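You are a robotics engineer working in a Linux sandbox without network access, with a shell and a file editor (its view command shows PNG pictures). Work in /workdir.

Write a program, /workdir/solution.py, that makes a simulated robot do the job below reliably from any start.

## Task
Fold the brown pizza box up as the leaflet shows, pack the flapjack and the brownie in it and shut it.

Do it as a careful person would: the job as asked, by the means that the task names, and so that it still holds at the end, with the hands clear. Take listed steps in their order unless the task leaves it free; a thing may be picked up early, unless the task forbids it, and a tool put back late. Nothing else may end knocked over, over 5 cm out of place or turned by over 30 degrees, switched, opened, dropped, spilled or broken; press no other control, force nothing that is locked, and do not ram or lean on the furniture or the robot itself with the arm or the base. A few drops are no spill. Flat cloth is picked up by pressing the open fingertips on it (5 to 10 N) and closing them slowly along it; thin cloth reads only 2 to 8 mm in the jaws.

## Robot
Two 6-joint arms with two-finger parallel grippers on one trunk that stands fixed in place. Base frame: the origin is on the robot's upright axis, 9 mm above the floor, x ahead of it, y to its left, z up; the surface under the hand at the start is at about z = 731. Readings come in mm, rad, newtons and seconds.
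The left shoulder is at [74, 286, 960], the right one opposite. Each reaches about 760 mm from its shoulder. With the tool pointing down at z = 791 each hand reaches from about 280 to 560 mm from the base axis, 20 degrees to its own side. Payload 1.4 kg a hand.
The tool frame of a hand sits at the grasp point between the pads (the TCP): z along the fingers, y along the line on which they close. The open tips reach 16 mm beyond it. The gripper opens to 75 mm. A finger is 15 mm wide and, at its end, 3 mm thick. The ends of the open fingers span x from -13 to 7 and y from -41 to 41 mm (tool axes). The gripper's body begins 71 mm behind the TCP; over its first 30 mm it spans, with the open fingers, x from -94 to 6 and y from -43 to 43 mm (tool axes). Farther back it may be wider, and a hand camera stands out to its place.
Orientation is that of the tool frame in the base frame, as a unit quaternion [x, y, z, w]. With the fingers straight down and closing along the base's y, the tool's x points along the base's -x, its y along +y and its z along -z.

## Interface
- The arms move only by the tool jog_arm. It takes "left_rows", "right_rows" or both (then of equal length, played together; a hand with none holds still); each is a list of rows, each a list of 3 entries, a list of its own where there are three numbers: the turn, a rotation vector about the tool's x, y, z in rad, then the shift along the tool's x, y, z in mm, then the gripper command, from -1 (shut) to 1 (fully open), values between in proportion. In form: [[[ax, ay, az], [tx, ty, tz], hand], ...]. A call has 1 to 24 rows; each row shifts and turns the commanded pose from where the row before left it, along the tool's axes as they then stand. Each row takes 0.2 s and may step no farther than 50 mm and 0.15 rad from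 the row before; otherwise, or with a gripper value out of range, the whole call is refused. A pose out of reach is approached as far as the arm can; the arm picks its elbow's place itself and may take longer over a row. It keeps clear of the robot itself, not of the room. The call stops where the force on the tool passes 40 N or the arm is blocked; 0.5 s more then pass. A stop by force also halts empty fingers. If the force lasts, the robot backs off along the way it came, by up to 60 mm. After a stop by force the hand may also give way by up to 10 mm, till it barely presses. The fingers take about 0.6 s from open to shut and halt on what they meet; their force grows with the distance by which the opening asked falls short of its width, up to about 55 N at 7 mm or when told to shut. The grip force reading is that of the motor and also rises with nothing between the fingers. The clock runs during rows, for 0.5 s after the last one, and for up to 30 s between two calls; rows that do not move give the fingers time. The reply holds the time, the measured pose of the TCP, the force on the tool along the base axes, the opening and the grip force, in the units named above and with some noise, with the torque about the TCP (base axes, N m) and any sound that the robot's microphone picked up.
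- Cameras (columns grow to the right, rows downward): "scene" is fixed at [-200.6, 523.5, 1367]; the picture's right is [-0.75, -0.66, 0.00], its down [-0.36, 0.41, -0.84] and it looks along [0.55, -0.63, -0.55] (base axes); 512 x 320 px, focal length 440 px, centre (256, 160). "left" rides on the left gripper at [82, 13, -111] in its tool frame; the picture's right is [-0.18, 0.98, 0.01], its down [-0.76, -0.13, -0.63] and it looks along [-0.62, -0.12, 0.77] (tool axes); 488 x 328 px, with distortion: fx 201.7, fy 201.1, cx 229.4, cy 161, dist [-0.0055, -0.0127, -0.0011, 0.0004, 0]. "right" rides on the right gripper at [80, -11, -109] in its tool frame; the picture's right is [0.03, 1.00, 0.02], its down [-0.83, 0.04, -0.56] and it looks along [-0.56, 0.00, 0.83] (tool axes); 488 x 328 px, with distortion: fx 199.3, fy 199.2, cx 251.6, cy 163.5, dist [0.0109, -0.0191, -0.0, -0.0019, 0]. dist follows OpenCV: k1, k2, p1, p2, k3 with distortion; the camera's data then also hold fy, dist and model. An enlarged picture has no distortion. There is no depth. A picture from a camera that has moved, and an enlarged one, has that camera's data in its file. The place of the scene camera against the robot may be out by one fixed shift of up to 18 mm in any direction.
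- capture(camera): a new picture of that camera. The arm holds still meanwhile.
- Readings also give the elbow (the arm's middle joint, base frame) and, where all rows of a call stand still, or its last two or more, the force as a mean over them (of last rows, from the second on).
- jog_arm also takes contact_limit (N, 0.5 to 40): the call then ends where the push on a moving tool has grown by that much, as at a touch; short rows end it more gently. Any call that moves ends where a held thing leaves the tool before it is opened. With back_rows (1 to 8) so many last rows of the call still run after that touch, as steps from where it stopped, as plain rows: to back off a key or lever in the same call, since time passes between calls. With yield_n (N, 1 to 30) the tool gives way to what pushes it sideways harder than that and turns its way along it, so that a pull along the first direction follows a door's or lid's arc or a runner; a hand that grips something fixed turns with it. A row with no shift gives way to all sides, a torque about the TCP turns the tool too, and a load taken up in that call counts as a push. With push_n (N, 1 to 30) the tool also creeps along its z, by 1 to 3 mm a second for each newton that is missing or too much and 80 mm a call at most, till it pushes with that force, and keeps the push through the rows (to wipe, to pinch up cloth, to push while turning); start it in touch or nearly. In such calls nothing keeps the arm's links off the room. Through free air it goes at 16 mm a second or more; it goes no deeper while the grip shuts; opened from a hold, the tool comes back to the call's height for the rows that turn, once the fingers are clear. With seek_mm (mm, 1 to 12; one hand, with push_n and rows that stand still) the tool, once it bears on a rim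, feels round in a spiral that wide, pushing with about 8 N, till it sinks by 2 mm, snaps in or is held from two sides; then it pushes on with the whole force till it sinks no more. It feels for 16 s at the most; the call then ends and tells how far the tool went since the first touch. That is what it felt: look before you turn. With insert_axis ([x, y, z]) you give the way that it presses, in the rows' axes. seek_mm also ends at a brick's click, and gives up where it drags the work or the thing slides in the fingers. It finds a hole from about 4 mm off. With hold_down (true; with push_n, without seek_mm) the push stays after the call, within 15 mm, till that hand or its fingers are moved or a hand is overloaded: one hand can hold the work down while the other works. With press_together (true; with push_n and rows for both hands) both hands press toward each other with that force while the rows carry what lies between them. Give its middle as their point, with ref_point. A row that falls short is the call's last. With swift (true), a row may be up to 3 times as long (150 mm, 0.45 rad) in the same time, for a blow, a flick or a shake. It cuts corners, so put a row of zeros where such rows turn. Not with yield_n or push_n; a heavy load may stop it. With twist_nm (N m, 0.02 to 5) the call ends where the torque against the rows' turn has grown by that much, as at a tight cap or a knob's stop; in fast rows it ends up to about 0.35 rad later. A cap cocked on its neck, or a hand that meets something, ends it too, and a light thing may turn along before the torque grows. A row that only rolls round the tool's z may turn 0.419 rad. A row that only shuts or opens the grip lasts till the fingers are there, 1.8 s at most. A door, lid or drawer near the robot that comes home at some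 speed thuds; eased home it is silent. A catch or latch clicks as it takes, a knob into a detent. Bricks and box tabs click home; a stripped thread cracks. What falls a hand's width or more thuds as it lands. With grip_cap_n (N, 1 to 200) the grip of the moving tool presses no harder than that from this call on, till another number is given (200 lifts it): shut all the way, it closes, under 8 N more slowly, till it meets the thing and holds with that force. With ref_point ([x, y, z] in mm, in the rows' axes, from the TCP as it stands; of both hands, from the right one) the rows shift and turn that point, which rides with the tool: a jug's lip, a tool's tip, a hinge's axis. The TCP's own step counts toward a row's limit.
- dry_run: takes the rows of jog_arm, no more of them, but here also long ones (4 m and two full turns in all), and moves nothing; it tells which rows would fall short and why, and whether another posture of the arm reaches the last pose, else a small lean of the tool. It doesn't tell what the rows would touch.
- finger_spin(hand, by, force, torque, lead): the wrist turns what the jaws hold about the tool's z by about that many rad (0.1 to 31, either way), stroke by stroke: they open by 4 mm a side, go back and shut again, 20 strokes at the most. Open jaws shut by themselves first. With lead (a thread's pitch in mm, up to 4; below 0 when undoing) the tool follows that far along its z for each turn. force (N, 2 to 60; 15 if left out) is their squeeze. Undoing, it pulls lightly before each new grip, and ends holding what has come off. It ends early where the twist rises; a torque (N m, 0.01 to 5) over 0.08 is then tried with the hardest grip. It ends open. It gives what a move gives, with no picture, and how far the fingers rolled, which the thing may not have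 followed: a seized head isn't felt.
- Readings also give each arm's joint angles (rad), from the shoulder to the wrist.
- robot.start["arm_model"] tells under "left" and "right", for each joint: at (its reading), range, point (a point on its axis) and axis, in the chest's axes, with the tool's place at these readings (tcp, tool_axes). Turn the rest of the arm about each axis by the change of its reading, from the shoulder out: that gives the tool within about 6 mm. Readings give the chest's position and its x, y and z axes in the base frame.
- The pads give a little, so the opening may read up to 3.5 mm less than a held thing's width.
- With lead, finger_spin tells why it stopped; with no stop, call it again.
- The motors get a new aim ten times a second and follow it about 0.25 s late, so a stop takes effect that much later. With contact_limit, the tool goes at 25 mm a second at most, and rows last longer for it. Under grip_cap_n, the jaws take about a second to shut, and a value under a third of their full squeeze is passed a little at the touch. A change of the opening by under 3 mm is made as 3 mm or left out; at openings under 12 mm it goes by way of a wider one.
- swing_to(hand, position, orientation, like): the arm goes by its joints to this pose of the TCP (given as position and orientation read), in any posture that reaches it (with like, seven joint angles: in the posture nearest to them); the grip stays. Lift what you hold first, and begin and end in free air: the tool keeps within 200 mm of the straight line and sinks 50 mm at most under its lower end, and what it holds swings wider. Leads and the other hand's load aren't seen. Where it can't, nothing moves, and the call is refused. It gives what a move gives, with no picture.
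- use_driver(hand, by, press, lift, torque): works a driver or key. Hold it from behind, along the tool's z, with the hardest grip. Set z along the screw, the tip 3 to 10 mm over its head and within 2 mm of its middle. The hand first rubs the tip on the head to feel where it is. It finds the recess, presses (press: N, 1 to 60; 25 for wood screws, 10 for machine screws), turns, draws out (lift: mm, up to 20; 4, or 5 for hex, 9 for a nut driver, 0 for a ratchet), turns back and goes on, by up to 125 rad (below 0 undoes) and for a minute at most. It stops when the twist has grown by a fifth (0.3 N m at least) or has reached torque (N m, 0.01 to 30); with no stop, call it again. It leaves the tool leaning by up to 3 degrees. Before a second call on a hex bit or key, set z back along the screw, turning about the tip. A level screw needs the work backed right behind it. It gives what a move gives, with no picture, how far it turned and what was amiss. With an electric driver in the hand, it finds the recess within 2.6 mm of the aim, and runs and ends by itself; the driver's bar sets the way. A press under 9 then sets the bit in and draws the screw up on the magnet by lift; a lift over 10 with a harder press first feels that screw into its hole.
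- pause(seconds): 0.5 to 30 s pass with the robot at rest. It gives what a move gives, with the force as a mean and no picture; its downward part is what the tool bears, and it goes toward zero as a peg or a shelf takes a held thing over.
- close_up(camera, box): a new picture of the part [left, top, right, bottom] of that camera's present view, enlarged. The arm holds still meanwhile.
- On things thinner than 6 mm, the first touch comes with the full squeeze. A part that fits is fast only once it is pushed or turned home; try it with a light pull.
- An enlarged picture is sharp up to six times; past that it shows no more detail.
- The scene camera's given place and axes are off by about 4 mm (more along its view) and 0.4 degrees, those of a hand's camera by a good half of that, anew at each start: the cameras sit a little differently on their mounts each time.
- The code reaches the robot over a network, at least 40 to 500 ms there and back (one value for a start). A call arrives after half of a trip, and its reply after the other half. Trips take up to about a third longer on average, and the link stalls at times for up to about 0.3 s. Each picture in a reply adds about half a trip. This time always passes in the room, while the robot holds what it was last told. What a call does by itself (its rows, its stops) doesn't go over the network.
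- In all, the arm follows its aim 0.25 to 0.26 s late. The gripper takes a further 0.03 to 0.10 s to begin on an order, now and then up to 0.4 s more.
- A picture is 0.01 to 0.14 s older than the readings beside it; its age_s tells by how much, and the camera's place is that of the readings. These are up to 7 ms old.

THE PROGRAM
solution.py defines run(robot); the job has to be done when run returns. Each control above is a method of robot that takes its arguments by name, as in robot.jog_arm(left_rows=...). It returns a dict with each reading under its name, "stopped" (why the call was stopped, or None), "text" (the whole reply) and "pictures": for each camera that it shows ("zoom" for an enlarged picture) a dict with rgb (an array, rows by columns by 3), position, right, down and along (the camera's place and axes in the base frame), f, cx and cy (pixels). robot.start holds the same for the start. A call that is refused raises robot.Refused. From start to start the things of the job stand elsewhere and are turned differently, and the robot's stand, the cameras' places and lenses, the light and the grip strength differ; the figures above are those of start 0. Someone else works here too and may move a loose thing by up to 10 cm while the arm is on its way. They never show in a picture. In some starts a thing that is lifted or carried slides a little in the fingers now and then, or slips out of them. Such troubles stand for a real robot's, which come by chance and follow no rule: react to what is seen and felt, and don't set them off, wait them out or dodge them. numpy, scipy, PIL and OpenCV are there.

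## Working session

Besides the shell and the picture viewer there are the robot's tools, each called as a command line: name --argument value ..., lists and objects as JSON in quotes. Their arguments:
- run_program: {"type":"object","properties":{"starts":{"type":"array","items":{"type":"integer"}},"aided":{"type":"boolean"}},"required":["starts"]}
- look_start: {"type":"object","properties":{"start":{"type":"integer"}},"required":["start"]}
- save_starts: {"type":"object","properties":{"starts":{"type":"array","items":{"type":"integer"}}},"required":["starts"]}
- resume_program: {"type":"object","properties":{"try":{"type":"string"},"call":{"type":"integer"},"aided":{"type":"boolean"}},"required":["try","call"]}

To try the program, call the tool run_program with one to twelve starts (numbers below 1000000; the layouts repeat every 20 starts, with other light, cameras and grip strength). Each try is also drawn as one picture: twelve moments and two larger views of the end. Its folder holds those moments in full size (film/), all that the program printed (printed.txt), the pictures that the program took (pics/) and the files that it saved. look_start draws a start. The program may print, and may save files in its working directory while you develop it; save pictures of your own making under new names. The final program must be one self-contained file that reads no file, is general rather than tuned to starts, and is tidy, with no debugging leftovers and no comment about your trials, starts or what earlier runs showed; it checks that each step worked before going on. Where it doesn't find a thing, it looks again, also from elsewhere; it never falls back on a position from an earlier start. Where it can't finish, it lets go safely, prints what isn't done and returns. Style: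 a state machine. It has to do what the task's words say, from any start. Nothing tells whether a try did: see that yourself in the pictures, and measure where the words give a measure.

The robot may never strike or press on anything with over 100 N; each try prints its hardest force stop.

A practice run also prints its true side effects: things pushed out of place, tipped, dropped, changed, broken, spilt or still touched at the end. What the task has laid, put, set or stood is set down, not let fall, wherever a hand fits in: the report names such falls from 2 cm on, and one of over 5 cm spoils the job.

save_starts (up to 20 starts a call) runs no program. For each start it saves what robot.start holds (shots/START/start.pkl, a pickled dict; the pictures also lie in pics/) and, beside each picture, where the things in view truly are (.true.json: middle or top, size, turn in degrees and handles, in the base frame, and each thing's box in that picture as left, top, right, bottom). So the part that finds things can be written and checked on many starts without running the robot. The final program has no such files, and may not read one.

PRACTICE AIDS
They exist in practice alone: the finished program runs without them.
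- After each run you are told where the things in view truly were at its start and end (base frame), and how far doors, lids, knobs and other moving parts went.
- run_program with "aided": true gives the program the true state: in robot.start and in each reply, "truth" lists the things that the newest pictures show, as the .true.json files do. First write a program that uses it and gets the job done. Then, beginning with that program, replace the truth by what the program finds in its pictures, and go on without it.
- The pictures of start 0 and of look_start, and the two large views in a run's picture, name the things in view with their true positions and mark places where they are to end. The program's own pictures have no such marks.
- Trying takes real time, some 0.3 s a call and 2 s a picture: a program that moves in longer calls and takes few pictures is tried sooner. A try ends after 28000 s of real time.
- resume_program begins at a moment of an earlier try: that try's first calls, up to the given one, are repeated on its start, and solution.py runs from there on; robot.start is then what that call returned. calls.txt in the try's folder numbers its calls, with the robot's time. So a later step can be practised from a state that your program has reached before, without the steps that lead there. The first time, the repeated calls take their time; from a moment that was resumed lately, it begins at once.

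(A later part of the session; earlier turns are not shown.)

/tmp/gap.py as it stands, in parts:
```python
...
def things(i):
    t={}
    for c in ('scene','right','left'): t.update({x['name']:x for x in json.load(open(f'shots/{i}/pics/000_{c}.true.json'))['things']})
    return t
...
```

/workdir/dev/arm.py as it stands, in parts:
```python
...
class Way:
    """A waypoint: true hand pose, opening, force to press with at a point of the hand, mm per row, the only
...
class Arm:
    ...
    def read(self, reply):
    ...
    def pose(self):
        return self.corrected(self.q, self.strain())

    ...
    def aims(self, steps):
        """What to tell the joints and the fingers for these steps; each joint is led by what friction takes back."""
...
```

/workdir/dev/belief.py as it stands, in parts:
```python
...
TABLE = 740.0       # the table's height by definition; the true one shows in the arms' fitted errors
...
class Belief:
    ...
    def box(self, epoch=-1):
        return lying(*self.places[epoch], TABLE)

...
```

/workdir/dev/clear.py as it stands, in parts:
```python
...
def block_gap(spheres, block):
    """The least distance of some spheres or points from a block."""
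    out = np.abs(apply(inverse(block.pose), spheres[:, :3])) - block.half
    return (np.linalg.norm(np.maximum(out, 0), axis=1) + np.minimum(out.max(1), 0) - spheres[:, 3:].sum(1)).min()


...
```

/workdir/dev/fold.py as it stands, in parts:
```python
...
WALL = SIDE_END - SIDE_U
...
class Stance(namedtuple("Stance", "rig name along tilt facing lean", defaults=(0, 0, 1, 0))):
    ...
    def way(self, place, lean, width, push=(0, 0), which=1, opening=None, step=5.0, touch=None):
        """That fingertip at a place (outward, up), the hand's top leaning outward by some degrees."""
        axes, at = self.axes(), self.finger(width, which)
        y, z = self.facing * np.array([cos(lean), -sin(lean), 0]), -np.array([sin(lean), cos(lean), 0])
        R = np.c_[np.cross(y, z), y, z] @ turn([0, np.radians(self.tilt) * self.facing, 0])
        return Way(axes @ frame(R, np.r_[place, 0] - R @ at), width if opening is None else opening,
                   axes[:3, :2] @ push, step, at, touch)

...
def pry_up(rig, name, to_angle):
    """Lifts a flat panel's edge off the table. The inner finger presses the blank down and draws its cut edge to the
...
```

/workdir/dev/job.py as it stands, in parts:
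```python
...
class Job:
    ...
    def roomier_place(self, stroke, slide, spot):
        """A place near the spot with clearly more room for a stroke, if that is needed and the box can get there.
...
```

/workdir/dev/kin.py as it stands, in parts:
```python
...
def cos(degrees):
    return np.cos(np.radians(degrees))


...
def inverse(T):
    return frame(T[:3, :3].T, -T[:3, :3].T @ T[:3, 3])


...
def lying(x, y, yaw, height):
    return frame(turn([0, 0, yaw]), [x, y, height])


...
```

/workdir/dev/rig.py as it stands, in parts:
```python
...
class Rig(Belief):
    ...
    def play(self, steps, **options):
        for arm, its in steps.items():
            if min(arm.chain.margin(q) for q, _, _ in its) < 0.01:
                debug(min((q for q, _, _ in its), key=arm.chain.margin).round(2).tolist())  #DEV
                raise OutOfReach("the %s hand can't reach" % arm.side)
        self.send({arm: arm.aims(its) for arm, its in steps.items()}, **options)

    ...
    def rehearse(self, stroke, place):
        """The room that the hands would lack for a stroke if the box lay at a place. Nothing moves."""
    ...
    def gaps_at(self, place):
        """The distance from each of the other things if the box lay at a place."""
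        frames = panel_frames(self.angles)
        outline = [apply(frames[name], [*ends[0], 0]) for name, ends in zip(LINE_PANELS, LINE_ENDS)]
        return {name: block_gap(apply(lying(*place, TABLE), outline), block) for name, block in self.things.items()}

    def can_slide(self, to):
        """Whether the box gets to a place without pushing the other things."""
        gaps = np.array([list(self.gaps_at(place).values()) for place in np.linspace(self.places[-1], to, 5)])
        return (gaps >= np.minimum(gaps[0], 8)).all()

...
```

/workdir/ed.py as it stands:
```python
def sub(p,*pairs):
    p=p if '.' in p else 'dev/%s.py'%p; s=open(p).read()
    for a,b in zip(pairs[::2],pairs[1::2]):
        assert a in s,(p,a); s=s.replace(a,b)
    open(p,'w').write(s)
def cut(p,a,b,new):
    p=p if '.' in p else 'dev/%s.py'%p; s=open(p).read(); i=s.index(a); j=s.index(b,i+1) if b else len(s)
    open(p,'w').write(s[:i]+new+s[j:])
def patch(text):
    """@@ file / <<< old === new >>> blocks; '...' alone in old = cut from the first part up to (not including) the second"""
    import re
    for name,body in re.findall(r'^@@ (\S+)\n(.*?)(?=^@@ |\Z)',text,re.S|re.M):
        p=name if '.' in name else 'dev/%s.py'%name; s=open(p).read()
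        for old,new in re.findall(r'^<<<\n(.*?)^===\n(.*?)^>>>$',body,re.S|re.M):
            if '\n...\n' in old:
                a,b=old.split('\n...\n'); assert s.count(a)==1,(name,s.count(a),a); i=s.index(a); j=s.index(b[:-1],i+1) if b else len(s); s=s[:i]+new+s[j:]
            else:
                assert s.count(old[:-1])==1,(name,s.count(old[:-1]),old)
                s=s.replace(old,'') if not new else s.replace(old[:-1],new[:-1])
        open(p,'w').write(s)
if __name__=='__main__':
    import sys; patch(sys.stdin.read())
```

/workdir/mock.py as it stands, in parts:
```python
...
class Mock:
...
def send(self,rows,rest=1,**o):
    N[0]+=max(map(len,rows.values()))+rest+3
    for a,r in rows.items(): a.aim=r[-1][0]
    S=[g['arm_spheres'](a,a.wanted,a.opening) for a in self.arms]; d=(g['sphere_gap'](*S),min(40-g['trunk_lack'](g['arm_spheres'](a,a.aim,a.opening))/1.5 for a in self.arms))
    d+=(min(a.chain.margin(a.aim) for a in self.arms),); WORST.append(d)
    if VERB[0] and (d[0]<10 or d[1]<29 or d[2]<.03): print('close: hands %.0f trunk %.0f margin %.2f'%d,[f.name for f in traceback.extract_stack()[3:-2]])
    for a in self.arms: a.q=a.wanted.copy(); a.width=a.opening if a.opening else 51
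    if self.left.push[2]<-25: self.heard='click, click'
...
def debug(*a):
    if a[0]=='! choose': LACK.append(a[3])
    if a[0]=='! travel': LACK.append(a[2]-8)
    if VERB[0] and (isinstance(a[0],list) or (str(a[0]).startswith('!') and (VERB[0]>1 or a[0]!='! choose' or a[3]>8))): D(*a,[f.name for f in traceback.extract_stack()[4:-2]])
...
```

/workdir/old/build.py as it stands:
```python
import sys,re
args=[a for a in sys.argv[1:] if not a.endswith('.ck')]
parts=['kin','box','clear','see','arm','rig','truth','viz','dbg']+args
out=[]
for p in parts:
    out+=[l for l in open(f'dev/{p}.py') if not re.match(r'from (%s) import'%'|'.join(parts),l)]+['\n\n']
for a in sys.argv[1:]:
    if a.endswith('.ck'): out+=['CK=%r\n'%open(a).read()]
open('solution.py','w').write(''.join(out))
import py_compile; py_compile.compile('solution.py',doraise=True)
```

```bash
cd /workdir && cat mock.py | cut -c1-260 && cat build.py | cut -c1-220
```

```text
"""Ideal-physics mock: mock.py [starts] ; imported by feasibility scripts"""
import sys,pickle,json,runpy,traceback,os,numpy as np
os.system('python3 build.py -o /tmp/mock_sol_%d.py'%os.getpid())
G=runpy.run_path('/tmp/mock_sol_%d.py'%os.getpid()); g=G['main'].__globals__; os.remove('/tmp/mock_sol_%d.py'%os.getpid())
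class Mock:
    class Refused(Exception): pass
    def __init__(s,i):
        s.i=i; s.start=pickle.load(open(f'shots/{i}/start.pkl','rb')); t={}
        for c in ('scene','right','left'): t.update({x['name']:x for x in json.load(open(f'shots/{i}/pics/000_{c}.true.json'))['things']})
        s.T=g['truth_of']({'truth':list(t.values())})
N=[0]; WORST=[]; VERB=[True]
def send(self,rows,rest=1,**o):
    N[0]+=max(map(len,rows.values()))+rest+3
    for a,r in rows.items(): a.aim=r[-1][0]
    S=[g['arm_spheres'](a,a.wanted,a.opening) for a in self.arms]; d=(g['sphere_gap'](*S),min(40-g['trunk_lack'](g['arm_spheres'](a,a.aim,a.opening))/1.5 for a in self.arms))
    d+=(min(a.chain.margin(a.aim) for a in self.arms),); WORST.append(d)
    if VERB[0] and (d[0]<10 or d[1]<29 or d[2]<.03): print('close: hands %.0f trunk %.0f margin %.2f'%d,[f.name for f in traceback.extract_stack()[3:-2]])
    for a in self.arms: a.q=a.wanted.copy(); a.width=a.opening if a.opening else 51
    if self.left.push[2]<-25: self.heard='click, click'
R=g['Rig']; R.send=send; R.reset=R.trim=R.wait=lambda *a,**k:0
def take_in(rig,*a): return True
g['line_marks']=g['shape_report']=lambda *a:0; g['find_shape']=lambda v,a,w:a
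R.take_in=take_in; g['take_picture']=g['record']=g['fingertip_picture']=g['bar_error']=lambda *a,**k:0
g['find_lens']=lambda arm,p:arm.lens[:3,3].copy()
def put(rig,x,y,yaw):
    rig.places=[np.array([x,y,yaw],float)]
def find_box(rig):
    B=g['true_box'](rig.robot.T)[0]; put(rig,*B[:2,3],np.arctan2(B[1,0],B[0,0]))
    for a in rig.arms: a.errors[5]=740-B[2,3]
    next(g['overviews'](rig,rig.right,[(340,-210)],400))
LEAF={0:(592,-484,-96),1:(725,-442,-96),2:(625,-446,-88),3:(623,-535,-108),4:(664,-407,-93),6:(610,-528,-88),7:(583,-541,-87),9:(683,-459,-87),10:(643,-479,-104),12:(677,-414,-81),19:(622,-452,-96)}
SHIRT={0:(589,-100),1:(632,-57),2:(597,-61),3:(596,-137),4:(604,-8),6:(613,-111),7:(589,-150),9:(621,-59),10:(599,-87),12:(599,-9),16:(621,-125),18:(598,-107),19:(605,-80)}
def find_things(rig):
    next(g['overviews'](rig,rig.right,[(560,-260),(500,-260)],400)); next(g['overviews'](rig,rig.left,[(370,160)],400))
    T=rig.robot.T; b=T.get('tray bake board') or dict(centre=np.mean([T[n]['centre'] for n in('flapjack','brownie')],0).tolist(),size=[180,200],yaw=-90)
    B,ly,fr=g['Block'],g['lying'],g['frame']; i=rig.robot.i
    th={'board':B(ly(*b['centre'][:2],np.radians(b['yaw']),740),np.r_[np.divide(b['size'][:2],2),30])}
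    if i in SHIRT: th['cloth']=B(ly(*SHIRT[i],0,740),np.array([72,72,45]))
    if i in LEAF:
        x,y,a=LEAF[i]; half=np.array([60,210,153])
        th['leaflet']=B(ly(x,y,np.radians(a+90),740)@fr(origin=(-96,210,0))@fr(g['turn']([0,np.pi/6,0]))@fr(origin=half*[1,-1,1]),half)
    return th
def find_bars(rig):
    if not hasattr(rig,'bars'): rig.bars=[g['lying'](*b['centre'][:2],np.radians(b['yaw']),770) for b in (rig.robot.T[n] for n in('flapjack','brownie'))]
    assert len(list(g['overviews'](rig,rig.left,[rig.things['board'].pose[:2,3],rig.box()[:2,3]+(0,20)],300)))==2
    return rig.bars
PB=g['pack_bar']
def pack_bar(rig,slot,bar): PB(rig,slot,bar); bar[:]=rig.box()@g['lying'](slot,-2,np.pi/2,23)
g.update(find_box=find_box,find_things=find_things,find_bars=find_bars,pack_bar=pack_bar,fit_bar=lambda p,c,b:(b,1))
D=g['debug']; LACK=[]
def debug(*a):
    if a[0]=='! choose': LACK.append(a[3])
    if a[0]=='! travel': LACK.append(a[2]-8)
    if VERB[0] and (isinstance(a[0],list) or (str(a[0]).startswith('!') and (VERB[0]>1 or a[0]!='! choose' or a[3]>8))): D(*a,[f.name for f in traceback.extract_stack()[4:-2]])
g['debug']=debug; g['OPT']['troubles']=0
if __name__=='__main__':
    VERB[0]=1+('-v' in sys.argv)
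    for i in filter(str.isdigit,sys.argv[1:]):
        N[0]=0
        try: g['main'](Mock(int(i))); print(i,'ok',N[0]*.2,'s')
        except g['Stop']: print(i,'stopped')
"""build.py [final] [x.ck] [key=value ...] [-o file]"""
import sys,re,ast
args=sys.argv[1:]; final='final' in args
name=args[args.index('-o')+1] if '-o' in args else 'solution.py'
parts=['kin','box','clear','see','arm','belief','rig','look','fold','pack','job']+([] if final else ['truth','viz','dbg'])
TITLES=dict(kin='Poses and kinematics',box='The blank and the cameras',clear='Room for the arms',see='Finding things in pictures',arm='One arm',
  belief='What is known',rig='Both arms',look='Looking',fold='Folding strokes',pack='Packing',job='The job')
imports=set(); out=[]
for p in parts:
    body=[]
    for l in open(f'dev/{p}.py'):
        if re.match(r'from \w+ import \*  #DEV',l) or (final and l.rstrip().endswith('#DEV')): continue
        if re.match(r'(import|from) ',l): imports.add(l); continue
        body.append(l)
    out.append('# '+'-'*4+' %s '%TITLES.get(p,p)+'-'*4+'\n\n'+''.join(body).strip('\n')+'\n')
std=lambda l:not re.search('numpy|scipy|cv2',l)
key=lambda l:(l.startswith('from'),l)
text=open('dev/head.txt').read()+''.join(sorted(filter(std,imports),key=key))+'\n'+''.join(sorted((l for l in imports if not std(l)),key=key))+'\n\n'+'\n\n'.join(out)
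text=re.sub(r'\n\n\n+(?= )','\n\n',text)
for a in args:
    if a.endswith('.ck'): text+='CK=%r\n'%open(a).read(); print('resume at call',re.search(r'(\d+)\.ck',a)[1])
    elif '=' in a:
        k,v=a.split('=',1); text+='OPT[%r]=%r\n'%(k,int(v) if v.isdigit() else v)
ast.parse(text); open(name,'w').write(text)
```

```bash
cd /workdir && cat > ck.py <<'E'
"""load(path) -> job from a checkpoint, with the mock's physics"""
from mock import *
def load(p):
    g['CK']=open(p).read(); g['_DBG']['robot']=None
    job=g['restore'](); job.rig.robot=Mock(9); job.rig.chosen=g['Counter'](); job.choices={}
    for a in job.rig.arms: a.torque=np.zeros(3)
    return job
E
cat > /tmp/t1.py <<'E'
import sys; sys.path.insert(0,'/workdir')
from ck import *
job=load('runs/064_start40/ears_670.ck'); r=job.rig
print(r.places[-1],{k:round(v) for k,v in r.angles.items()},{k:(v.pose[:3,3].round(),np.round(v.half)) for k,v in r.things.items()}, r.left.errors[:6], r.right.errors[:6])
from functools import partial
for pl in ([380,-156,-.02],[380,-156,.05],[370,-140,.03],[380,-120,.0],[390,-140,.07]):
    print(pl,[round(r.rehearse(partial(g['tuck_ear'],r,n,r.left if 'front' in n else r.right,146),np.array(pl,float)),1) for n in('back ear+','back ear-','front ear+','front ear-')])
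E
OMP_NUM_THREADS=1 python3 /tmp/t1.py
```

```text
[ 379.7 -156.5   -0. ] {'front': 0, 'top': 0, 'inner': 0, 'back': 0, 'lid': 0, 'flap': 0, 'side+': 70, 'front ear+': 0, 'back ear+': 91, 'wing+': 0, 'side-': 78, 'front ear-': 0, 'back ear-': 78, 'wing-': 0} {'cloth': (array([595., -90., 740.]), array([108., 102.,  45.])), 'leaflet': (array([ 618., -486.,  843.]), array([ 60, 210, 153])), 'board': (array([293., 169., 740.]), array([65., 82., 30.]))} [ 0.  -0.   0.   1.3  1.   6.6] [-0.  -0.  -0.  -1.3 -0.9  6.4]
[380, -156, -0.02] [0.9, 0.6, 17.0, 1.3]
[380, -156, 0.05] [0.8, 0.7, np.float64(12.7), 1.3]
[370, -140, 0.03] [1.1, 0.4, np.float64(6.1), 1.3]
[380, -120, 0.0] [0.9, 0.4, 17.0, 1.3]
[390, -140, 0.07] [1.1, 0.6, 17.0, 1.3]
```

```bash
cd /workdir && python3 ed.py <<'E'
@@ fold
<<<
    arm = rig.right

    def plan(stance):
        shift = lying(*to, TABLE) @ inverse(rig.box())
        here = [stance.way((33, height), stance.lean, 56, step=10, touch=(name,)) for height in (85, 20)]
===
    arm, out = rig.right, WALL * cos(min(rig.angles[name], 85)) + 12

    def plan(stance):
        shift = lying(*to, TABLE) @ inverse(rig.box())
        here = [stance.way((out, height), stance.lean, out + 18, step=10, touch=(name,)) for height in (85, 30)]
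>>>
<<<
Way(shift @ way.pose, 56, on_box=True) for way in here[::2]]
===
Way(shift @ way.pose, 36, on_box=True) for way in here[::2]]
>>>
<<<
Way(there, 50, step=4))
===
Way(there, 36, step=4))
>>>
<<<
Way(here, 50, step=2))
===
Way(here, 36, step=2))
>>>
@@ dbg
<<<
    if job.turns>OPT.get('turns',99): raise Stop
===
    if job.turns>OPT.get('turns',99): raise Stop
    if OPT.get('skip') and job.turns>dict(sides=12,ears=10,front_wall=7,inner_wall=8,lid_edges=13,back_wall=5,pack=6,shut=4).get(name,99):
        debug('! SKIP')
        if name in('shut','sides'): raise Stop
        job.state+=1; job.turns=1
>>>
E
export OMP_NUM_THREADS=1; cat >> /tmp/t1.py <<'E'
print(job.roomier_place(partial(g['tuck_ear'],r,'front ear+',r.left,146),g['carry_box'],g['WALLS_SPOT']))
E
python3 /tmp/t1.py | tail -2; python3 mock.py 9 0 | tail -20; python3 build.py skip=1 troubles=14 wall=5000
```

```text
[0] ! place tuck_ear [ 380. -156.   -1.] None 14.0 31 []
None
[0] [0.26, 1.22, 0.5, 1.52, 1.53, -1.19] ['<genexpr>', 'stands', 'pry', 'work', 'pry_up', 'lift_off']
[0] ! TROUBLE the right hand can't reach ['sides', '<genexpr>', 'stands', 'pry', 'work', 'pry_up', 'lift_off', 'play'] []
9 stopped
[0] ! place pry_up [ 402. -249.  -14.] [ 350.  -160.   -13.8] 0.3 2 ['<genexpr>', 'stands', 'pry', 'work']
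close: hands 492 trunk 179 margin 0.01 ['sides', '<genexpr>', 'stands', 'pry', 'work', 'pry_up', 'lift_off']
[0] [0.21, 1.31, 0.34, 1.52, 1.53, -1.12] ['<genexpr>', 'stands', 'pry', 'work', 'pry_up', 'lift_off']
[0] ! TROUBLE the right hand can't reach ['sides', '<genexpr>', 'stands', 'pry', 'work', 'pry_up', 'lift_off', 'play'] []
0 stopped
```

```bash
cd /workdir && grep -n -A4 "def clipped\|def margin" dev/kin.py; python3 - <<'E'
import re
s=open('mock.py').read()
s=s.replace("PB=g['pack_bar']","PU=g['pry_up']\ndef pry_up(rig,name,a):\n    p=rig.places[-1].copy(); PU(rig,name,a); rig.places[-1]=p; rig.angles[name]=18\ng['pry_up']=pry_up\nPB=g['pack_bar']")
open('mock.py','w').write(s)
E
sed -i 's/if min(arm.chain.margin(q) for q, _, _ in its) < 0.01:/if min(arm.chain.margin(q) for q, _, _ in its) < 0.005:/' dev/rig.py
export OMP_NUM_THREADS=1; cat >> /tmp/t1.py <<'E'
for pl in ([360,-160,0],[370,-160,0],[370,-140,0.07],[350,-160,0]):
    pl=np.array(pl,float); print(pl,r.can_slide(pl),r.gaps_at(pl),r.rehearse(partial(g['tuck_ear'],r,'front ear+',r.left,146),pl),r.rehearse(partial(g['carry_box'],r,pl),r.places[-1]),r.why)
print(r.gaps_at(r.places[-1]), r.things['cloth'])
E
python3 /tmp/t1.py | tail -10 | sed 's/np.float64//g' | cut -c1-330
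```

```text
131:    def clipped(self, q):
132-        return np.clip(q, self.limits[:, 0] + 0.015, self.limits[:, 1] - 0.015)
133-
134:    def margin(self, q):
135-        """Angle left to the nearest joint end or to the stretched elbow."""
136-        return min((q - self.limits[:, 0]).min(), (self.limits[:, 1] - q).min(), q[2] - 0.5)
[0] ! place tuck_ear [ 380. -156.   -1.] None 14.0 31 []
None
[ 360. -160.    0.] True {'cloth': (17.839131070777526), 'leaflet': (10.388286419533907), 'board': (40.852968344035446)} 3.50771100576558 17.0 [(-232.24245355285882), (-12.526015635821736), (-46.54325170493223), (-88.82381846827646), (17.360219588581423), (-39.58023884472425), (-246.01138361922534)]
[ 370. -160.    0.] True {'cloth': (7.960636473931662), 'leaflet': (0.4430674658511372), 'board': (44.56687530020454)} 12.254687265503385 17.0 [(-232.24245355285882), (-12.526015635821736), (-46.54325170493223), (-88.82381846827646), (17.360219588581423), (-39.58023884472425), (-246.01138361922534)]
[ 370.  -140.     0.1] False {'cloth': (3.7215149306347866), 'leaflet': (-8.222815004252539), 'board': (26.714490282491425)} 1.2924242424242425 17.0 [(-232.24245355285882), (-12.526015635821736), (-46.54325170493223), (-88.82381846827646), (17.360219588581423), (-39.58023884472425), (-246.01138361922534)]
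[ 350. -160.    0.] True {'cloth': (27.755487467448027), 'leaflet': (20.333505373216674), 'board': (37.87455458607931)} 1.2924242424242425 17.0 [(-232.24245355285882), (-12.526015635821736), (-46.54325170493223), (-88.82381846827646), (17.360219588581423), (-39.58023884472425), (-246.01138361922534)]
{'cloth': (1.228487429852521), 'leaflet': (-0.8710060675122122), 'board': (44.92813060774347)} Block(pose=array([[  0.1,  -1. ,   0. , 595.1],
       [  1. ,   0.1,   0. , -90.3],
       [  0. ,   0. ,   1. , 740. ],
       [  0. ,   0. ,   0. ,   1. ]]), half=array([108.4, 102.3,  45. ]))
```

```bash
cd /workdir; python3 - <<'E'
import json
for i in range(20):
    t={}
    for c in ('scene','right','left'): t.update({x['name']:x for x in json.load(open(f'shots/{i}/pics/000_{c}.true.json'))['things']})
    for n,x in t.items():
        if 'shirt' in n: print(i,{k:v for k,v in x.items() if k in('centre','size','yaw','top')})
E
```

```text
2 {'centre': [597.0, -61.0, 774.0]}
12 {'centre': [599.0, -9.0, 767.0]}
16 {'centre': [621.0, -125.0, 763.0]}
18 {'centre': [598.0, -107.0, 766.0]}
```

View /workdir/runs/064_start40/sn0779.jpg

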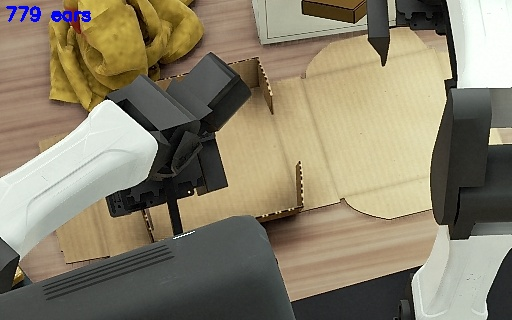

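```bash
cd /workdir && python3 ed.py <<'E'
@@ rig
<<<
        lacks += [max(6 - block_gap(spheres[:fingers], block), 14 - block_gap(spheres[fingers:], block))
===
        lacks += [max((-5 if name == "cloth" else 6) - block_gap(spheres[:fingers], block),
                      14 - block_gap(spheres[fingers:], block))
>>>
<<<
        self.play({arm: [(arm.chain.clipped(q), *rest) for q, *rest in steps]})
===
        self.send({arm: arm.aims([(arm.chain.clipped(q, 0.4), *rest) for q, *rest in steps])})
>>>
@@ kin
<<<
    def clipped(self, q):
        return np.clip(q, self.limits[:, 0] + 0.015, self.limits[:, 1] - 0.015)
===
    def clipped(self, q, elbow=-np.inf):
        """Joint angles within their ranges, and the elbow bent at least so far."""
        q = np.clip(q, self.limits[:, 0] + 0.015, self.limits[:, 1] - 0.015)
        return np.r_[q[:2], max(q[2], elbow), q[3:]]
>>>
E
export OMP_NUM_THREADS=1; python3 /tmp/t1.py | grep -A1 "! place" ; (python3 mock.py 9 | tail -12 | cut -c1-200) & python3 mock.py 0 | tail -12 | cut -c1-200; wait; python3 build.py skip=1 troubles=14 wall=5000
```

```text
[0] ! place tuck_ear [ 380. -156.   -1.] [ 360. -160.    0.] 1.3 2 []
[ 360. -160.    0.]
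close: hands 69 trunk 29 margin 0.18 ['sides', '<genexpr>', 'stands', 'work', 'bend_over', 'go']
[0] ! place tuck_ear [ 367. -165.   -7.] [ 380. -160.    4.] 0.6 2 ['work']
[0] ! place roll_and_lock [ 380. -160.    4.] [370. -80.   4.] 0.5 2 ['work']
close: hands 522 trunk 28 margin 0.22 ['lid_edges', '<genexpr>', 'stands', 'pry', 'work', 'pry_up', 'pry_up', 'go']
The box is folded, packed and shut.
9 ok 1459.6000000000001 s
[0] ! place pry_up [ 324. -229.  -14.] [ 370. -140.    0.] 0.2 2 ['<genexpr>', 'stands', 'pry', 'work']
[0] ! place roll_and_lock [ 370. -140.   -0.] [370. -80.   0.] 0.3 2 ['work']
[0] ! place bend_over [370. -80.   0.] [380. -40.   0.] 1.8 4 ['<genexpr>', 'stands', 'work']
close: hands 498 trunk 28 margin 0.22 ['lid_edges', '<genexpr>', 'stands', 'pry', 'work', 'pry_up', 'pry_up', 'go']
[0] ! place pack_bar [380. -41.  -0.] None 6.8 31 ['work']
[0] ! choose  [(12, 0, 0)] 9.8 ['work', 'pack_bar', 'pack_bar', 'choose']
The box is folded, packed and shut.
0 ok 1495.2 s
```

run_program --starts '[20,21,22,23,24,25,29,32,33,35,36,39]' --aided true

```text
start 20: the program crashed; ended at 3240 s after 2296 calls; force stops 0; side effects: none; picture: runs/069_start20/film.png
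truly, at the start (base frame, mm): brown pizza box middle [324.0, -229.0, 733.0], turned 166.0 degrees; flapjack middle [310.0, 154.0, 752.0], turned 110.0 degrees; brown pizza box inside top [324.0, -231.0, 734.0], turned 166.0 degrees; brownie middle [377.0, 212.0, 752.0], turned -80.0 degrees; brown pizza box front wall middle [352.0, -117.0, 733.0], turned to -0.0 degrees (shut 90.0, open 0.0); brown pizza box wall top middle [359.0, -90.0, 733.0], turned to -0.0 degrees (shut 90.0, open 0.0); brown pizza box left side middle [432.0, -256.0, 733.0], turned to 0.0 degrees (shut 90.0, open 0.0); brown pizza box left front ear middle [460.0, -142.0, 733.0], turned to -0.0 degrees (shut 90.0, open 0.0); brown pizza box right side middle [217.0, -203.0, 733.0], turned to 0.0 degrees (shut 90.0, open 0.0); brown pizza box inner wall middle [365.0, -64.0, 733.0], turned to 0.0 degrees (shut 90.0, open 0.0); brown pizza box right front ear middle [245.0, -89.0, 733.0], turned to -0.0 degrees (shut 90.0, open 0.0); brown pizza box back wall middle [297.0, -342.0, 733.0], turned to -0.0 degrees (shut 90.0, open 0.0); brown pizza box left back ear middle [404.0, -368.0, 733.0], turned to 0.0 degrees (shut 90.0, open 0.0); brown pizza box right back ear middle [190.0, -315.0, 733.0], turned to 0.0 degrees (shut 90.0, open 0.0); yellow t-shirt middle [589.0, -100.0, 763.0], its own corners (two of the hem, then the upper outer ends) [[510.0, -98.0, 733.0], [582.0, -95.0, 733.0], [630.0, -202.0, 732.0], [541.0, -19.0, 732.0]], the middle of its top edge [671.0, -129.0, 736.0], 21% lying open; tray bake board middle [329.0, 182.0, 737.0], turned -68.0 degrees
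truly, at the end (base frame, mm): brown pizza box middle [355.0, -96.0, 733.0], turned 180.0 degrees; brown pizza box inside top [355.0, -98.0, 734.0], turned 180.0 degrees; brown pizza box back wall middle [355.0, -189.0, 757.0], turned to 88.5 degrees (shut 90.0, open 0.0); brown pizza box right back ear middle [295.0, -181.0, 757.0], turned to 97.9 degrees (shut 90.0, open 0.0); tray bake board middle [329.0, 182.0, 737.0], turned -68.0 degrees; box leaflet middle [592.0, -484.0, 864.0], turned -96.0 degrees; brown pizza box lid middle [355.0, -103.0, 778.0], turned to 93.3 degrees (shut 90.0, open 0.0); brown pizza box right lid wing middle [276.0, -100.0, 759.0], turned to 100.1 degrees (shut 90.0, open 0.0); brown pizza box right side middle [269.0, -96.0, 757.0], turned to 89.7 degrees (shut 90.0, open 0.0); brown pizza box left side middle [442.0, -97.0, 757.0], turned to 89.7 degrees (shut 90.0, open 0.0); brown pizza box inner wall middle [356.0, 47.0, 768.0], turned to 71.1 degrees (shut 90.0, open 0.0); brown pizza box wall top middle [356.0, 46.0, 743.0], turned to 12.8 degrees (shut 90.0, open 0.0); yellow t-shirt middle [589.0, -100.0, 763.0], its own corners (two of the hem, then the upper outer ends) [[510.0, -98.0, 733.0], [582.0, -95.0, 733.0], [630.0, -202.0, 732.0], [541.0, -19.0, 732.0]], the middle of its top edge [671.0, -129.0, 736.0], 21% lying open; brown pizza box front wall middle [356.0, 19.0, 737.0], turned to 10.6 degrees (shut 90.0, open 0.0); brown pizza box right front ear middle [297.0, -1.0, 757.0], turned to 76.1 degrees (shut 90.0, open 0.0); brown pizza box left front ear middle [414.0, -1.0, 757.0], turned to 76.1 degrees (shut 90.0, open 0.0)
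truly, parts that move: brown pizza box front wall turns from 90 (shut) to 0 (open) degrees: -0 at the start, -0.2 to 91 on the way, 10.6 at the end; brown pizza box wall top turns from 90 (shut) to 0 (open) degrees: -0 at the start, -5.6 to 72.2 on the way, 12.8 at the end; brown pizza box left side turns from 90 (shut) to 0 (open) degrees: 0 at the start, 0 to 137.7 on the way, 89.7 at the end; brown pizza box left front ear turns from 90 (shut) to 0 (open) degrees: -0 at the start, -6.7 to 146.1 on the way, 76.1 at the end; brown pizza box right side turns from 90 (shut) to 0 (open) degrees: 0 at the start, 0 to 138.5 on the way, 89.7 at the end; brown pizza box inner wall turns from 90 (shut) to 0 (open) degrees: 0 at the start, -0.1 to 127.8 on the way, 71.1 at the end; brown pizza box right front ear turns from 90 (shut) to 0 (open) degrees: -0 at the start, -8.4 to 144.3 on the way, 76.1 at the end; brown pizza box back wall turns from 90 (shut) to 0 (open) degrees: -0 at the start, -1.7 to 95.9 on the way, 88.5 at the end
While trying to pack the flapjack and the brownie: one bar is not to be seen
While trying to pack the flapjack and the brownie: the bars are not to be seen
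While trying to pack the flapjack and the brownie: the bars are not to be seen
While trying to pack the flapjack and the brownie: one bar is not to be seen
The box is folded, packed and shut.
Traceback (most recent call last):
  File "solution.py", line 2274, in run
    for k in range(0,len(_DBG['rec']),16): pickle.dump(_DBG['rec'][k:k+16],open('rec%02d.pkl'%(k//16),'wb'))
                                           ~~~~~~~~~~~^^^^^^^^^^^^^^^^^^^^^^^^^^^^^^^^^^^^^^^^^^^^^^^^^^^^^^
_pickle.PicklingError: Can't pickle <class '<run_path>.Block'>: import of module '<run_path>' failed

start 21: the program crashed; ended at 3210 s after 1875 calls; force stops 1, the hardest at 40 N; side effects: none; picture: runs/069_start21/film.png
truly, at the start (base frame, mm): brown pizza box middle [350.0, -151.0, 739.0], turned -157.0 degrees; flapjack middle [328.0, 160.0, 757.0], turned 92.0 degrees; brown pizza box inside top [350.0, -153.0, 740.0], turned -157.0 degrees; brownie middle [411.0, 185.0, 757.0], turned -68.0 degrees; brown pizza box right side middle [248.0, -194.0, 739.0], turned to 0.0 degrees (shut 90.0, open 0.0); brown pizza box front wall middle [304.0, -44.0, 739.0], turned to -0.0 degrees (shut 90.0, open 0.0); brown pizza box right front ear middle [202.0, -86.0, 739.0], turned to -0.0 degrees (shut 90.0, open 0.0); brown pizza box wall top middle [294.0, -19.0, 739.0], turned to -0.0 degrees (shut 90.0, open 0.0); brown pizza box inner wall middle [283.0, 6.0, 739.0], turned to 0.0 degrees (shut 90.0, open 0.0); brown pizza box back wall middle [395.0, -258.0, 739.0], turned to -0.0 degrees (shut 90.0, open 0.0); brown pizza box left side middle [452.0, -108.0, 739.0], turned to 0.0 degrees (shut 90.0, open 0.0); brown pizza box right back ear middle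 [293.0, -300.0, 739.0], turned to 0.0 degrees (shut 90.0, open 0.0); brown pizza box left front ear middle [405.0, 0.0, 739.0], turned to -0.0 degrees (shut 90.0, open 0.0); brown pizza box left back ear middle [496.0, -214.0, 739.0], turned to 0.0 degrees (shut 90.0, open 0.0); brown pizza box lid middle [438.0, -359.0, 739.0], turned to 0.0 degrees (shut 90.0, open 0.0); brown pizza box right lid wing middle [347.0, -402.0, 739.0], turned to 0.0 degrees (shut 90.0, open 0.0)
truly, at the end (base frame, mm): brown pizza box middle [379.0, -76.0, 739.0], turned -176.0 degrees; flapjack middle [411.0, -73.0, 750.0], turned 94.0 degrees; brown pizza box inside top [380.0, -77.0, 740.0], turned -176.0 degrees; brownie middle [411.0, 185.0, 757.0], turned -68.0 degrees; brown pizza box left back ear middle [445.0, -163.0, 762.0], turned to 82.9 degrees (shut 90.0, open 0.0); brown pizza box left side middle [465.0, -70.0, 763.0], turned to 91.6 degrees (shut 90.0, open 0.0); brown pizza box right back ear middle [323.0, -182.0, 763.0], turned to 59.7 degrees (shut 90.0, open 0.0); brown pizza box right side middle [293.0, -82.0, 763.0], turned to 89.1 degrees (shut 90.0, open 0.0); brown pizza box back wall middle [388.0, -191.0, 739.0], turned to -0.0 degrees (shut 90.0, open 0.0); brown pizza box wall top middle [373.0, 13.0, 787.0], turned to 87.2 degrees (shut 90.0, open 0.0); brown pizza box inner wall middle [373.0, 9.0, 764.0], turned to 92.0 degrees (shut 90.0, open 0.0); brown pizza box front wall middle [373.0, 16.0, 763.0], turned to 89.4 degrees (shut 90.0, open 0.0); brown pizza box lid middle [395.0, -301.0, 739.0], turned to 0.0 degrees (shut 90.0, open 0.0); brown pizza box left lid wing middle [477.0, -299.0, 758.0], turned to 92.7 degrees (shut 90.0, open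 0.0); brown pizza box right lid wing middle [317.0, -310.0, 757.0], turned to 99.6 degrees (shut 90.0, open 0.0); yellow t-shirt middle [632.0, -57.0, 769.0], its own corners (two of the hem, then the upper outer ends) [[553.0, -65.0, 739.0], [625.0, -53.0, 739.0], [685.0, -153.0, 738.0], [574.0, 18.0, 738.0]], the middle of its top edge [716.0, -75.0, 742.0], 21% lying open
truly, parts that move: brown pizza box right side turns from 90 (shut) to 0 (open) degrees: 0 at the start, 0 to 137.6 on the way, 89.1 at the end; brown pizza box front wall turns from 90 (shut) to 0 (open) degrees: -0 at the start, -1.8 to 90.8 on the way, 89.4 at the end; brown pizza box right front ear turns from 90 (shut) to 0 (open) degrees: -0 at the start, -6.4 to 145.8 on the way, 89.6 at the end; brown pizza box wall top turns from 90 (shut) to 0 (open) degrees: -0 at the start, -6.5 to 89.5 on the way, 87.2 at the end; brown pizza box inner wall turns from 90 (shut) to 0 (open) degrees: 0 at the start, -0.1 to 125 on the way, 92 at the end; brown pizza box back wall turns from 90 (shut) to 0 (open) degrees: -0 at the start, -0.8 to 3 on the way, -0 at the end; brown pizza box left side turns from 90 (shut) to 0 (open) degrees: 0 at the start, 0 to 134.7 on the way, 91.6 at the end; brown pizza box right back ear turns from 90 (shut) to 0 (open) degrees: 0 at the start, -6.4 to 143.4 on the way, 59.7 at the end
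While trying to fold up the sides: a move was cut short: stopped in row 9 (right hand): the force on the tool passed its limit at 40 N (the readings are from after the stop); the commanded pose is now the measured one
While trying to pack the flapjack and the brownie: a move was cut short: stopped in row 7 (left hand): the held thing left the tool; the commanded pose is now the measured one
While trying to pack the flapjack and the brownie: the bar is no longer there
While trying to pack the flapjack and the brownie: the bar is no longer there
While trying to pack the flapjack and the brownie: the bar is no longer there
While trying to pack the flapjack and the brownie: the bar is no longer there
Traceback (most recent call last):
  File "solution.py", line 2274, in run
    for k in range(0,len(_DBG['rec']),16): pickle.dump(_DBG['rec'][k:k+16],open('rec%02d.pkl'%(k//16),'wb'))
                                           ~~~~~~~~~~~^^^^^^^^^^^^^^^^^^^^^^^^^^^^^^^^^^^^^^^^^^^^^^^^^^^^^^
_pickle.PicklingError: Can't pickle <class '<run_path>.Block'>: import of module '<run_path>' failed

start 22: the program crashed; ended at 3280 s after 2332 calls; force stops 2, the hardest at 49 N; side effects: none; picture: runs/069_start22/film.png
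truly, at the start (base frame, mm): brown pizza box middle [313.0, -177.0, 744.0], turned -175.0 degrees; flapjack middle [279.0, 183.0, 763.0], turned 91.0 degrees; brown pizza box inside top [313.0, -178.0, 745.0], turned -175.0 degrees; brownie middle [364.0, 166.0, 763.0], turned 86.0 degrees; brown pizza box front wall middle [303.0, -61.0, 744.0], turned to -0.0 degrees (shut 90.0, open 0.0); brown pizza box right side middle [202.0, -186.0, 744.0], turned to 0.0 degrees (shut 90.0, open 0.0); brown pizza box wall top middle [300.0, -34.0, 744.0], turned to -0.0 degrees (shut 90.0, open 0.0); brown pizza box left side middle [423.0, -167.0, 744.0], turned to 0.0 degrees (shut 90.0, open 0.0); brown pizza box right front ear middle [192.0, -69.0, 744.0], turned to -0.0 degrees (shut 90.0, open 0.0); brown pizza box inner wall middle [298.0, -7.0, 744.0], turned to 0.0 degrees (shut 90.0, open 0.0); brown pizza box left front ear middle [413.0, -50.0, 744.0], turned to -0.0 degrees (shut 90.0, open 0.0); brown pizza box back wall middle [323.0, -292.0, 744.0], turned to -0.0 degrees (shut 90.0, open 0.0); brown pizza box right back ear middle [212.0, -301.0, 744.0], turned to 0.0 degrees (shut 90.0, open 0.0); brown pizza box left back ear middle [433.0, -282.0, 744.0], turned to 0.0 degrees (shut 90.0, open 0.0); brown pizza box lid middle [332.0, -402.0, 744.0], turned to 0.0 degrees (shut 90.0, open 0.0); yellow t-shirt middle [597.0, -61.0, 774.0], its own corners (two of the hem, then the upper outer ends) [[518.0, -67.0, 744.0], [590.0, -57.0, 744.0], [647.0, -158.0, 744.0], [541.0, 15.0, 744.0]], the middle of its top edge [681.0, -82.0, 747.0], 21% lying open
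truly, at the end (base frame, mm): brown pizza box middle [390.0, 67.0, 744.0], turned -158.0 degrees; flapjack middle [417.0, 62.0, 755.0], turned 117.0 degrees; brown pizza box inside top [391.0, 65.0, 745.0], turned -158.0 degrees; brownie middle [356.0, 39.0, 755.0], turned 116.0 degrees; brown pizza box right lid wing middle [399.0, -170.0, 782.0], turned to 95.2 degrees (shut 90.0, open 0.0); brown pizza box right back ear middle [369.0, -43.0, 768.0], turned to 76.8 degrees (shut 90.0, open 0.0); brown pizza box lid middle [474.0, -141.0, 763.0], turned to 13.0 degrees (shut 90.0, open 0.0); brown pizza box right side middle [309.0, 34.0, 768.0], turned to 89.2 degrees (shut 90.0, open 0.0); brown pizza box back wall middle [433.0, -41.0, 744.0], turned to 0.0 degrees (shut 90.0, open 0.0); brown pizza box lid flap middle [507.0, -225.0, 801.0], turned to 58.2 degrees (shut 90.0, open 0.0); brown pizza box left back ear middle [480.0, 3.0, 768.0], turned to 79.7 degrees (shut 90.0, open 0.0); brown pizza box left lid wing middle [548.0, -110.0, 782.0], turned to 95.3 degrees (shut 90.0, open 0.0); brown pizza box right front ear middle [303.0, 127.0, 768.0], turned to 89.6 degrees (shut 90.0, open 0.0); brown pizza box wall top middle [357.0, 149.0, 792.0], turned to 88.1 degrees (shut 90.0, open 0.0); brown pizza box left side middle [470.0, 99.0, 768.0], turned to 90.2 degrees (shut 90.0, open 0.0); brown pizza box inner wall middle [358.0, 145.0, 769.0], turned to 91.0 degrees (shut 90.0, open 0.0)
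truly, parts that move: brown pizza box front wall turns from 90 (shut) to 0 (open) degrees: -0 at the start, -0.1 to 91.8 on the way, 89.4 at the end; brown pizza box right side turns from 90 (shut) to 0 (open) degrees: 0 at the start, 0 to 142.3 on the way, 89.2 at the end; brown pizza box wall top turns from 90 (shut) to 0 (open) degrees: -0 at the start, -0.3 to 91.3 on the way, 88.1 at the end; brown pizza box left side turns from 90 (shut) to 0 (open) degrees: 0 at the start, 0 to 136.3 on the way, 90.2 at the end; brown pizza box right front ear turns from 90 (shut) to 0 (open) degrees: -0 at the start, -17.8 to 147.4 on the way, 89.6 at the end; brown pizza box inner wall turns from 90 (shut) to 0 (open) degrees: 0 at the start, -0.1 to 124.8 on the way, 91 at the end; brown pizza box left front ear turns from 90 (shut) to 0 (open) degrees: -0 at the start, -3.7 to 148.5 on the way, 89.6 at the end; brown pizza box back wall turns from 90 (shut) to 0 (open) degrees: -0 at the start, -3.8 to 4.5 on the way, 0 at the end
While trying to fold up the front wall: a move was cut short: stopped in row 2 (right hand): the force on the tool passed its limit at 45 N (the readings are from after the stop); the commanded pose is now the measured one
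While trying to shut the lid: a move was cut short: stopped in row 4 (right hand): the force on the tool passed its limit at 49 N (the readings are from after the stop); the commanded pose is now the measured one
While trying to shut the lid: the right hand has no free way
While trying to shut the lid: the right hand has no free way
While trying to shut the lid: the right hand has no free way
Traceback (most recent call last):
  File "solution.py", line 2274, in run
    for k in range(0,len(_DBG['rec']),16): pickle.dump(_DBG['rec'][k:k+16],open('rec%02d.pkl'%(k//16),'wb'))
                                           ~~~~~~~~~~~^^^^^^^^^^^^^^^^^^^^^^^^^^^^^^^^^^^^^^^^^^^^^^^^^^^^^^
_pickle.PicklingError: Can't pickle <class '<run_path>.Block'>: import of module '<run_path>' failed

start 23: the program crashed; ended at 2967 s after 2054 calls; force stops 1, the hardest at 40 N; side effects: bb brownie broken; picture: runs/069_start23/film.png
truly, at the start (base frame, mm): brown pizza box middle [306.0, -191.0, 751.0], turned 169.0 degrees; flapjack middle [302.0, 97.0, 769.0], turned 99.0 degrees; brown pizza box inside top [305.0, -193.0, 752.0], turned 169.0 degrees; brownie middle [388.0, 106.0, 769.0], turned -59.0 degrees; brown pizza box back wall middle [283.0, -305.0, 751.0], turned to -0.0 degrees (shut 90.0, open 0.0); brown pizza box left side middle [414.0, -213.0, 751.0], turned to 0.0 degrees (shut 90.0, open 0.0); brown pizza box left back ear middle [391.0, -326.0, 751.0], turned to 0.0 degrees (shut 90.0, open 0.0); brown pizza box right side middle [197.0, -170.0, 751.0], turned to 0.0 degrees (shut 90.0, open 0.0); brown pizza box right back ear middle [175.0, -283.0, 751.0], turned to 0.0 degrees (shut 90.0, open 0.0); brown pizza box front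 wall middle [328.0, -78.0, 751.0], turned to -0.0 degrees (shut 90.0, open 0.0); brown pizza box left front ear middle [437.0, -98.0, 751.0], turned to -0.0 degrees (shut 90.0, open 0.0); brown pizza box lid middle [261.0, -413.0, 751.0], turned to 0.0 degrees (shut 90.0, open 0.0); brown pizza box wall top middle [334.0, -51.0, 751.0], turned to -0.0 degrees (shut 90.0, open 0.0); brown pizza box left lid wing middle [359.0, -436.0, 751.0], turned to 0.0 degrees (shut 90.0, open 0.0); brown pizza box right front ear middle [220.0, -55.0, 751.0], turned to -0.0 degrees (shut 90.0, open 0.0); brown pizza box inner wall middle [339.0, -25.0, 751.0], turned to 0.0 degrees (shut 90.0, open 0.0)
truly, at the end (base frame, mm): brown pizza box middle [347.0, -96.0, 751.0], turned -175.0 degrees; flapjack middle [382.0, -102.0, 773.0], turned 95.0 degrees; brown pizza box inside top [348.0, -98.0, 752.0], turned -175.0 degrees; brownie middle [393.0, -94.0, 758.0], turned -84.0 degrees; brown pizza box lid flap middle [375.0, -413.0, 770.0], turned to 74.2 degrees (shut 90.0, open 0.0); brown pizza box right lid wing middle [289.0, -331.0, 769.0], turned to 100.2 degrees (shut 90.0, open 0.0); brown pizza box lid middle [367.0, -321.0, 751.0], turned to -0.0 degrees (shut 90.0, open 0.0); brown pizza box left lid wing middle [448.0, -318.0, 769.0], turned to 92.8 degrees (shut 90.0, open 0.0); brown pizza box right back ear middle [295.0, -195.0, 775.0], turned to 76.7 degrees (shut 90.0, open 0.0); brown pizza box back wall middle [357.0, -211.0, 751.0], turned to 0.0 degrees (shut 90.0, open 0.0); brown pizza box left back ear middle [415.0, -184.0, 775.0], turned to 79.0 degrees (shut 90.0, open 0.0); brown pizza box right side middle [261.0, -104.0, 775.0], turned to 89.2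 degrees (shut 90.0, open 0.0); tray bake board middle [341.0, 110.0, 754.0], turned -95.0 degrees; box leaflet middle [623.0, -535.0, 882.0], turned -108.0 degrees; brown pizza box left side middle [433.0, -89.0, 775.0], turned to 90.2 degrees (shut 90.0, open 0.0); yellow t-shirt middle [596.0, -137.0, 781.0], its own corners (two of the hem, then the upper outer ends) [[517.0, -132.0, 751.0], [589.0, -132.0, 751.0], [633.0, -241.0, 750.0], [551.0, -54.0, 750.0]], the middle of its top edge [676.0, -169.0, 754.0], 21% lying open
truly, parts that move: brown pizza box back wall turns from 90 (shut) to 0 (open) degrees: -0 at the start, -1.3 to 0.4 on the way, 0 at the end; brown pizza box left side turns from 90 (shut) to 0 (open) degrees: 0 at the start, 0 to 136.4 on the way, 90.2 at the end; brown pizza box left back ear turns from 90 (shut) to 0 (open) degrees: 0 at the start, -4 to 142 on the way, 79 at the end; brown pizza box right side turns from 90 (shut) to 0 (open) degrees: 0 at the start, 0 to 134.7 on the way, 89.2 at the end; brown pizza box right back ear turns from 90 (shut) to 0 (open) degrees: 0 at the start, -0.9 to 140.6 on the way, 76.7 at the end; brown pizza box front wall turns from 90 (shut) to 0 (open) degrees: -0 at the start, -0.1 to 94 on the way, 89.4 at the end; brown pizza box left front ear turns from 90 (shut) to 0 (open) degrees: -0 at the start, -4 to 143.4 on the way, 89.6 at the end; brown pizza box lid turns from 90 (shut) to 0 (open) degrees: 0 at the start, -0.5 to 0.2 on the way, -0 at the end
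While trying to fold up the lid's wings and flap: the hands have no room to work
While trying to fold up the back wall: a move was cut short: stopped in row 20 (left hand): the force on the tool passed its limit at 40 N (the readings are from after the stop); the commanded pose is now the measured one
While trying to pack the flapjack and the brownie: the bar is no longer there
While trying to pack the flapjack and the brownie: one bar is not to be seen
While trying to pack the flapjack and the brownie: one bar is not to be seen
The box is folded, packed and shut.
Traceback (most recent call last):
  File "solution.py", line 2274, in run
    for k in range(0,len(_DBG['rec']),16): pickle.dump(_DBG['rec'][k:k+16],open('rec%02d.pkl'%(k//16),'wb'))
                                           ~~~~~~~~~~~^^^^^^^^^^^^^^^^^^^^^^^^^^^^^^^^^^^^^^^^^^^^^^^^^^^^^^
_pickle.PicklingError: Can't pickle <class '<run_path>.Block'>: import of module '<run_path>' failed

start 24: the program crashed; ended at 2822 s after 1989 calls; force stops 1, the hardest at 40 N; side effects: none; picture: runs/069_start24/film.png
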